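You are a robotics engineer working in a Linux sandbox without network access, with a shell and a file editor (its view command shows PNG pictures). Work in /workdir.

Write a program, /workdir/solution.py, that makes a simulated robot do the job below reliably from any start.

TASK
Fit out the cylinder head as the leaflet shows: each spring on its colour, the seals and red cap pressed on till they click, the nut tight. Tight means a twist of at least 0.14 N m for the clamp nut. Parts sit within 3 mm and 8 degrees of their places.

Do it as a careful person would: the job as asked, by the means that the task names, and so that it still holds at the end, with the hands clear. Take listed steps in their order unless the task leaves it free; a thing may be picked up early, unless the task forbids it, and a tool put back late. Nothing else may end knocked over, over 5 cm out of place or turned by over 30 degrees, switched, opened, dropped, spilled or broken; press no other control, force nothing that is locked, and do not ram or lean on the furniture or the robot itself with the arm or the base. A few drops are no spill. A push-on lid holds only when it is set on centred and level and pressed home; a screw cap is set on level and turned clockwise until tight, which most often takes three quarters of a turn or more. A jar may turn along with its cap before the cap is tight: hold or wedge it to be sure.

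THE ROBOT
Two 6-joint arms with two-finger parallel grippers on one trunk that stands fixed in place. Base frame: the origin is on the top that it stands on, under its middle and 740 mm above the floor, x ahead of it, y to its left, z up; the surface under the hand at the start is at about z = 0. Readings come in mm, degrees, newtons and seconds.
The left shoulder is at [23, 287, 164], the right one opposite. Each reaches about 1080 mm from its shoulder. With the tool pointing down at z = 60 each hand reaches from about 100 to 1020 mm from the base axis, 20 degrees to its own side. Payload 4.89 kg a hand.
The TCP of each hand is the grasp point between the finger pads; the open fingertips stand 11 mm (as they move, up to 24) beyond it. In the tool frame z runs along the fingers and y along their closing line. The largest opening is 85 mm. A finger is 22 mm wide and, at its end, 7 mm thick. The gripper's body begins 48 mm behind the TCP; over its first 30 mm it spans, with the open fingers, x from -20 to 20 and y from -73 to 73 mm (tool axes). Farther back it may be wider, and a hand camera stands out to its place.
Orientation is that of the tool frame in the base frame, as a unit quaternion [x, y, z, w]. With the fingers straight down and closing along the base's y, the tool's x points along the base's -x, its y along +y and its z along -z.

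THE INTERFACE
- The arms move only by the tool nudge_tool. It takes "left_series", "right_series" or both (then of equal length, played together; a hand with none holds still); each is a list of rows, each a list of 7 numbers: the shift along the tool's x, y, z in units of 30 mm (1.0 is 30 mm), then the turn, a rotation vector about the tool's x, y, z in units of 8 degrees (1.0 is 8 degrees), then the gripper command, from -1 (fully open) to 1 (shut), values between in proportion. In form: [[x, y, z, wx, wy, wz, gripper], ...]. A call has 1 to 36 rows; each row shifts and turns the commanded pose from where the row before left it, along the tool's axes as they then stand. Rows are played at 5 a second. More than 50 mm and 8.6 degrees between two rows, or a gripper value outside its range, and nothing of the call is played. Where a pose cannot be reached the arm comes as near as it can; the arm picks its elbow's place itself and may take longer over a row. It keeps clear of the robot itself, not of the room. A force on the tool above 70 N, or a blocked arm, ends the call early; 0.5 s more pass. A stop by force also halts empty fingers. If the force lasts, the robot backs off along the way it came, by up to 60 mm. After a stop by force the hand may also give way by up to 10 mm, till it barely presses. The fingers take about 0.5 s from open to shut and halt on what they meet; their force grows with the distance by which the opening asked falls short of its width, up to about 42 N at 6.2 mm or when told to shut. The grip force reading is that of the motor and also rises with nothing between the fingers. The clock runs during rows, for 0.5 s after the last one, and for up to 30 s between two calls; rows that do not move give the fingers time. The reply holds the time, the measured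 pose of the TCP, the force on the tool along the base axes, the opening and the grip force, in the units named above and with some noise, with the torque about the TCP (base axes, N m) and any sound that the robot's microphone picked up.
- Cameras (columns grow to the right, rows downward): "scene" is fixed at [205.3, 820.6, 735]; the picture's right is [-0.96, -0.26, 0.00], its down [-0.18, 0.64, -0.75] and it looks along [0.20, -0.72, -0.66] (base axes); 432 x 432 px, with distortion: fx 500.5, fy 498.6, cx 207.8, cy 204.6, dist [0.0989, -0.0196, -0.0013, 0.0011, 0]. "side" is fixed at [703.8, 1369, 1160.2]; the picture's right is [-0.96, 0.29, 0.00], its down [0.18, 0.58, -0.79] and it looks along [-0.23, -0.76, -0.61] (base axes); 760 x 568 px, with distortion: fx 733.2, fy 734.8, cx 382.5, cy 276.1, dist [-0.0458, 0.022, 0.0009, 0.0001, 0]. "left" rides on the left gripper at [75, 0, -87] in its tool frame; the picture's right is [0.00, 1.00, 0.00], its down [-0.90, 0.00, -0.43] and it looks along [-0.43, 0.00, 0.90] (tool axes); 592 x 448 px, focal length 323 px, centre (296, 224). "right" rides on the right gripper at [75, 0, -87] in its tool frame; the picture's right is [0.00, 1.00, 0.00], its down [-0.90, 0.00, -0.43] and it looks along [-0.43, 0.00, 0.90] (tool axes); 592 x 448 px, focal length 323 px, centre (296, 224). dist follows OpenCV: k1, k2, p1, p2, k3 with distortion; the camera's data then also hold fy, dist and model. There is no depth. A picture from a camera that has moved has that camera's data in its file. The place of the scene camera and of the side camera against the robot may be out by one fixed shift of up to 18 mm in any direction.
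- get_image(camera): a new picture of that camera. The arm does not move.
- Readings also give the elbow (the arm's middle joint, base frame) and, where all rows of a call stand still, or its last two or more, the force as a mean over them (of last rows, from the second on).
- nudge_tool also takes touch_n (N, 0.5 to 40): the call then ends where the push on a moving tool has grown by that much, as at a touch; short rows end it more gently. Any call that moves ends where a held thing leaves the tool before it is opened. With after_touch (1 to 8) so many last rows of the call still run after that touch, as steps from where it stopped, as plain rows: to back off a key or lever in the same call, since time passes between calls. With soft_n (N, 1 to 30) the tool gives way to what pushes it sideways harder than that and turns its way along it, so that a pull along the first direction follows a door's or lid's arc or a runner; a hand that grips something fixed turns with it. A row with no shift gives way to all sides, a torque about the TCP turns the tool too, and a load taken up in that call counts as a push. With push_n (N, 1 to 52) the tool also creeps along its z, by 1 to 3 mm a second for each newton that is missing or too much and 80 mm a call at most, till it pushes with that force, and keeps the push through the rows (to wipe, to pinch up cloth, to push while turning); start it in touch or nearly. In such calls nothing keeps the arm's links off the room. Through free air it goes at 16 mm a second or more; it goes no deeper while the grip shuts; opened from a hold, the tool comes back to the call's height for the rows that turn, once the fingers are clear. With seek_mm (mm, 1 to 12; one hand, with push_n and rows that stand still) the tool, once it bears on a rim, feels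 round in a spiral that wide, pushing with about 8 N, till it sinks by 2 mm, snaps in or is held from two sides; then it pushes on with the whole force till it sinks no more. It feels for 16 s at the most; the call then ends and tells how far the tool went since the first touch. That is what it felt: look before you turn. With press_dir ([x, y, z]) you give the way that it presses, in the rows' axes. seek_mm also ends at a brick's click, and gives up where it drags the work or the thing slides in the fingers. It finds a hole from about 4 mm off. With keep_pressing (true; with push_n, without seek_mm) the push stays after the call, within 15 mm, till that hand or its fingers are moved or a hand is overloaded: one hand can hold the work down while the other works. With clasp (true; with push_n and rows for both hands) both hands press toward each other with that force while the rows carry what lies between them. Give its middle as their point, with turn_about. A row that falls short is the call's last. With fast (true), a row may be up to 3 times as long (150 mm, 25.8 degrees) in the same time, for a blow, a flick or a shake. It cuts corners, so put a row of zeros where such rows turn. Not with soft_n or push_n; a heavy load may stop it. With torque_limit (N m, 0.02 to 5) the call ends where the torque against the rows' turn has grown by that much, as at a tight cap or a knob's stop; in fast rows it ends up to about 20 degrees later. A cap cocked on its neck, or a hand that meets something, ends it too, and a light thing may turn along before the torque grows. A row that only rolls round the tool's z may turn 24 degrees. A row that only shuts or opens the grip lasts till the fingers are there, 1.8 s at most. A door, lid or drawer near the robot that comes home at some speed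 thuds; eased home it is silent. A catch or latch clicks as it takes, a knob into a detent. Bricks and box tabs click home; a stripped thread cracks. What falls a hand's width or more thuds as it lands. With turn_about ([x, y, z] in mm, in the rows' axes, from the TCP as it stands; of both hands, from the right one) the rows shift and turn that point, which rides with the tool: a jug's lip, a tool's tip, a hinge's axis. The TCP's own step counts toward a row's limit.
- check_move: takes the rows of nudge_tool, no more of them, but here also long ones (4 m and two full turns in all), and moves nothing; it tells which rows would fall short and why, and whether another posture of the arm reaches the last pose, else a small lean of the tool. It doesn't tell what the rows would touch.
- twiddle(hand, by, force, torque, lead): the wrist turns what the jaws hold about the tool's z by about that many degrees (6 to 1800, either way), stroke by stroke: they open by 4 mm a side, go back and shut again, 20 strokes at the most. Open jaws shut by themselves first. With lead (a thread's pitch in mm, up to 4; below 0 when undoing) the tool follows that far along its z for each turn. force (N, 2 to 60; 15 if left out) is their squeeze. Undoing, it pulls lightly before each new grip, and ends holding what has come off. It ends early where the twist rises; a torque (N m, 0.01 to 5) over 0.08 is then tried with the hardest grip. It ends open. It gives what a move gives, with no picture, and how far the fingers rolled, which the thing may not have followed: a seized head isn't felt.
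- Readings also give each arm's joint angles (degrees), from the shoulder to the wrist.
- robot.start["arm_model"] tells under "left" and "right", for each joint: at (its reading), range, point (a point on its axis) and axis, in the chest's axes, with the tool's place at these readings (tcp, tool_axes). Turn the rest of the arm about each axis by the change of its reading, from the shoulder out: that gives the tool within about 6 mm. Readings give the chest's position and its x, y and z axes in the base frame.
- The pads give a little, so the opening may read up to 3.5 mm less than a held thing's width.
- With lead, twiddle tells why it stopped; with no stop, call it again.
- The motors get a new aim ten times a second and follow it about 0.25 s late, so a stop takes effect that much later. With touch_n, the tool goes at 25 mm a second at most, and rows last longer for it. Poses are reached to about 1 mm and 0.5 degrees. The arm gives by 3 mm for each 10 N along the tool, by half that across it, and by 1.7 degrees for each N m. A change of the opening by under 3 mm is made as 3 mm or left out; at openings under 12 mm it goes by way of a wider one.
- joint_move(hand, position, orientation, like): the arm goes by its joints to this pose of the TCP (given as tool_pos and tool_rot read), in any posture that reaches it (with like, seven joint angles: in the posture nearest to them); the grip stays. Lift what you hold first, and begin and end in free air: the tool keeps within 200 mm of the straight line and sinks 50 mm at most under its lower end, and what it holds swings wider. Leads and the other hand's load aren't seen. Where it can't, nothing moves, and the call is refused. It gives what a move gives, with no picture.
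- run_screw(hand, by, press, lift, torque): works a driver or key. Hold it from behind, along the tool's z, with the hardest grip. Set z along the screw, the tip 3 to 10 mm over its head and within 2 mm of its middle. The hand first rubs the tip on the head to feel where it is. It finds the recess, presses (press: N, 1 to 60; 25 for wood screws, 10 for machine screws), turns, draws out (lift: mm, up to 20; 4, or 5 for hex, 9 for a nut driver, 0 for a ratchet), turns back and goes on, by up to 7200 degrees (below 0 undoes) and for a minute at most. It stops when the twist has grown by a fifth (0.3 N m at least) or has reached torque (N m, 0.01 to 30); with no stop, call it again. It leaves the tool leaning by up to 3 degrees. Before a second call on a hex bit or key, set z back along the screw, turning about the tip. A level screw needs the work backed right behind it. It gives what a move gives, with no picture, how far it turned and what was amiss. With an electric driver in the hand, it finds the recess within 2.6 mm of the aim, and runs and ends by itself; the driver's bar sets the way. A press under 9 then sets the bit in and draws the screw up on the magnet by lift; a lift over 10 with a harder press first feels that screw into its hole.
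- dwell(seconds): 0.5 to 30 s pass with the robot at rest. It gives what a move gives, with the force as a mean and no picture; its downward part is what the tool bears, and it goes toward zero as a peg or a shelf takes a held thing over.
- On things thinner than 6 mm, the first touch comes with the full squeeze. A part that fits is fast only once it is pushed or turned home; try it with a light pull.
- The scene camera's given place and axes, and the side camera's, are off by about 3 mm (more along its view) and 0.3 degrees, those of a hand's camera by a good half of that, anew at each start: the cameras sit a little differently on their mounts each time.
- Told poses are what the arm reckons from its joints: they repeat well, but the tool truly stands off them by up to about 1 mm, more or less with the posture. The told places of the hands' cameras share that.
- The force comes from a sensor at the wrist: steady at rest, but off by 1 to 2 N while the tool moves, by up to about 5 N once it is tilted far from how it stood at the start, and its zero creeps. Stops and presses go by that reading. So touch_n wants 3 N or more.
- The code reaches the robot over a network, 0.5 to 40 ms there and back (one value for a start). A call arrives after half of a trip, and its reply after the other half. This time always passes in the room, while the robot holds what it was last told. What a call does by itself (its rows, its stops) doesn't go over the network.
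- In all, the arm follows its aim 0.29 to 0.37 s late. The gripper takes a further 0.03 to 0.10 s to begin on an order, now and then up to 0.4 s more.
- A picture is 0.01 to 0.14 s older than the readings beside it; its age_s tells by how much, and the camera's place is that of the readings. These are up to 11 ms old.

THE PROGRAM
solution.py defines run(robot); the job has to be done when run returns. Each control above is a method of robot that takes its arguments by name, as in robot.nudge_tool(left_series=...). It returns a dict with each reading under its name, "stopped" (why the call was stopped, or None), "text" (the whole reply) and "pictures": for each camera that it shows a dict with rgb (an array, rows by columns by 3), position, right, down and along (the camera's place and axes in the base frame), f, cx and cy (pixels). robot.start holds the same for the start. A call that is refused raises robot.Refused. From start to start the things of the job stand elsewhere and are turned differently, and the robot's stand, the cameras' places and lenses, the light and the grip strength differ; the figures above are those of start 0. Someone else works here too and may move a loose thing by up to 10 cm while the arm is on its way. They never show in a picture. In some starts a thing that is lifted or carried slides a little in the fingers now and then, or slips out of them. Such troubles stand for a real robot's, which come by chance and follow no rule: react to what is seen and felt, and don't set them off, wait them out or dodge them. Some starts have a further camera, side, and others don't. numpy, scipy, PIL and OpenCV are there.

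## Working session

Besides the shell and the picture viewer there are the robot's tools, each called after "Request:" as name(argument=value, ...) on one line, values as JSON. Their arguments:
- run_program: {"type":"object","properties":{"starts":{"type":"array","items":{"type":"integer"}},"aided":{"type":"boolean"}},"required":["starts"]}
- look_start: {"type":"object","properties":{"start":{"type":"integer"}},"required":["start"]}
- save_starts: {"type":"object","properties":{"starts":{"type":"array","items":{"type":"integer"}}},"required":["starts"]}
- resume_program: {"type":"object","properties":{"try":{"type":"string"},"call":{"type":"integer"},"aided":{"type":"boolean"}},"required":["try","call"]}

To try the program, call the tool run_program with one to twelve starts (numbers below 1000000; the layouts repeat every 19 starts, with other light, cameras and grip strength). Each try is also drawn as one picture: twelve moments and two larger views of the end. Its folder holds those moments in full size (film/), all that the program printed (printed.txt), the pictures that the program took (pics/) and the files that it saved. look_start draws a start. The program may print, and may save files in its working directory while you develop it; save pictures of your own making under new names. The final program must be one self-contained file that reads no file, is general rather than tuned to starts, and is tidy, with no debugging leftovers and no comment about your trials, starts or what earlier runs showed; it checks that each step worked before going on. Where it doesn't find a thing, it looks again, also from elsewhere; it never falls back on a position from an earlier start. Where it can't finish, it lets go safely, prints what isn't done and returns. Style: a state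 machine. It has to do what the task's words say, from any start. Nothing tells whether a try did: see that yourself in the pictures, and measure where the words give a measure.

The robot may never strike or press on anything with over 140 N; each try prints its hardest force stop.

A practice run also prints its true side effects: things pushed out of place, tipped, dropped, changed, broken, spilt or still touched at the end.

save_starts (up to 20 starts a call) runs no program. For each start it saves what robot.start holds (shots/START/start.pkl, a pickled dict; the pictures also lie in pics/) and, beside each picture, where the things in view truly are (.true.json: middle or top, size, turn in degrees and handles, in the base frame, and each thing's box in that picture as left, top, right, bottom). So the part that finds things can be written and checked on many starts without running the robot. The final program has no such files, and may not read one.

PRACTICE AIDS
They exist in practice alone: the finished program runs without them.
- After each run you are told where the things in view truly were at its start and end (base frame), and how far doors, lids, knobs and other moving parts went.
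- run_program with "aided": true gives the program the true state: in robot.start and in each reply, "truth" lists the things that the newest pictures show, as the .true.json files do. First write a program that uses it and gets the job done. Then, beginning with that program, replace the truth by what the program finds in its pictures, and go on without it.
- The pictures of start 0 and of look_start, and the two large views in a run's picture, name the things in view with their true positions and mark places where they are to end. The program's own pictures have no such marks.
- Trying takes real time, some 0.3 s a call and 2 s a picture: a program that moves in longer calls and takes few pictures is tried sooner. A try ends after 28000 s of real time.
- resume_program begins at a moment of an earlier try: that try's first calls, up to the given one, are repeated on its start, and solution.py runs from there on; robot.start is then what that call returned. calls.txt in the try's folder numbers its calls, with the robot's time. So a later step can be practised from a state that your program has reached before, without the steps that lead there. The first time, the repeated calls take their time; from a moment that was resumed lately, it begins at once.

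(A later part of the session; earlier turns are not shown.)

View /workdir/dev/v.png

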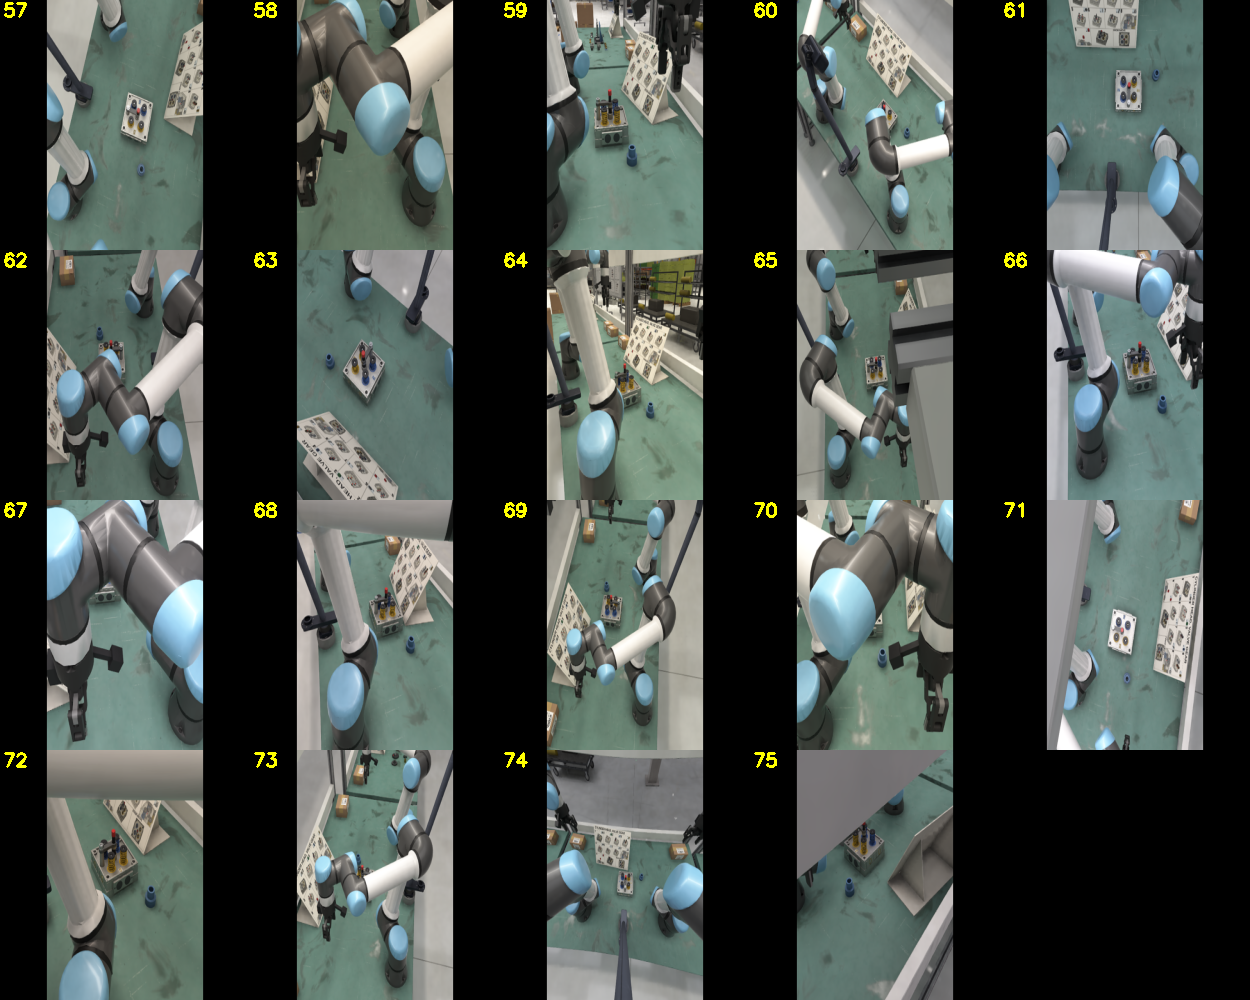

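```bash
cd /workdir && cmp solution.py dev/final_v7.py && echo identical && python -m py_compile solution.py && wc -l solution.py && grep -nE "open\(|pickle|truth|imwrite|dbg" solution.py | head
```

```text
identical
1620 solution.py
```

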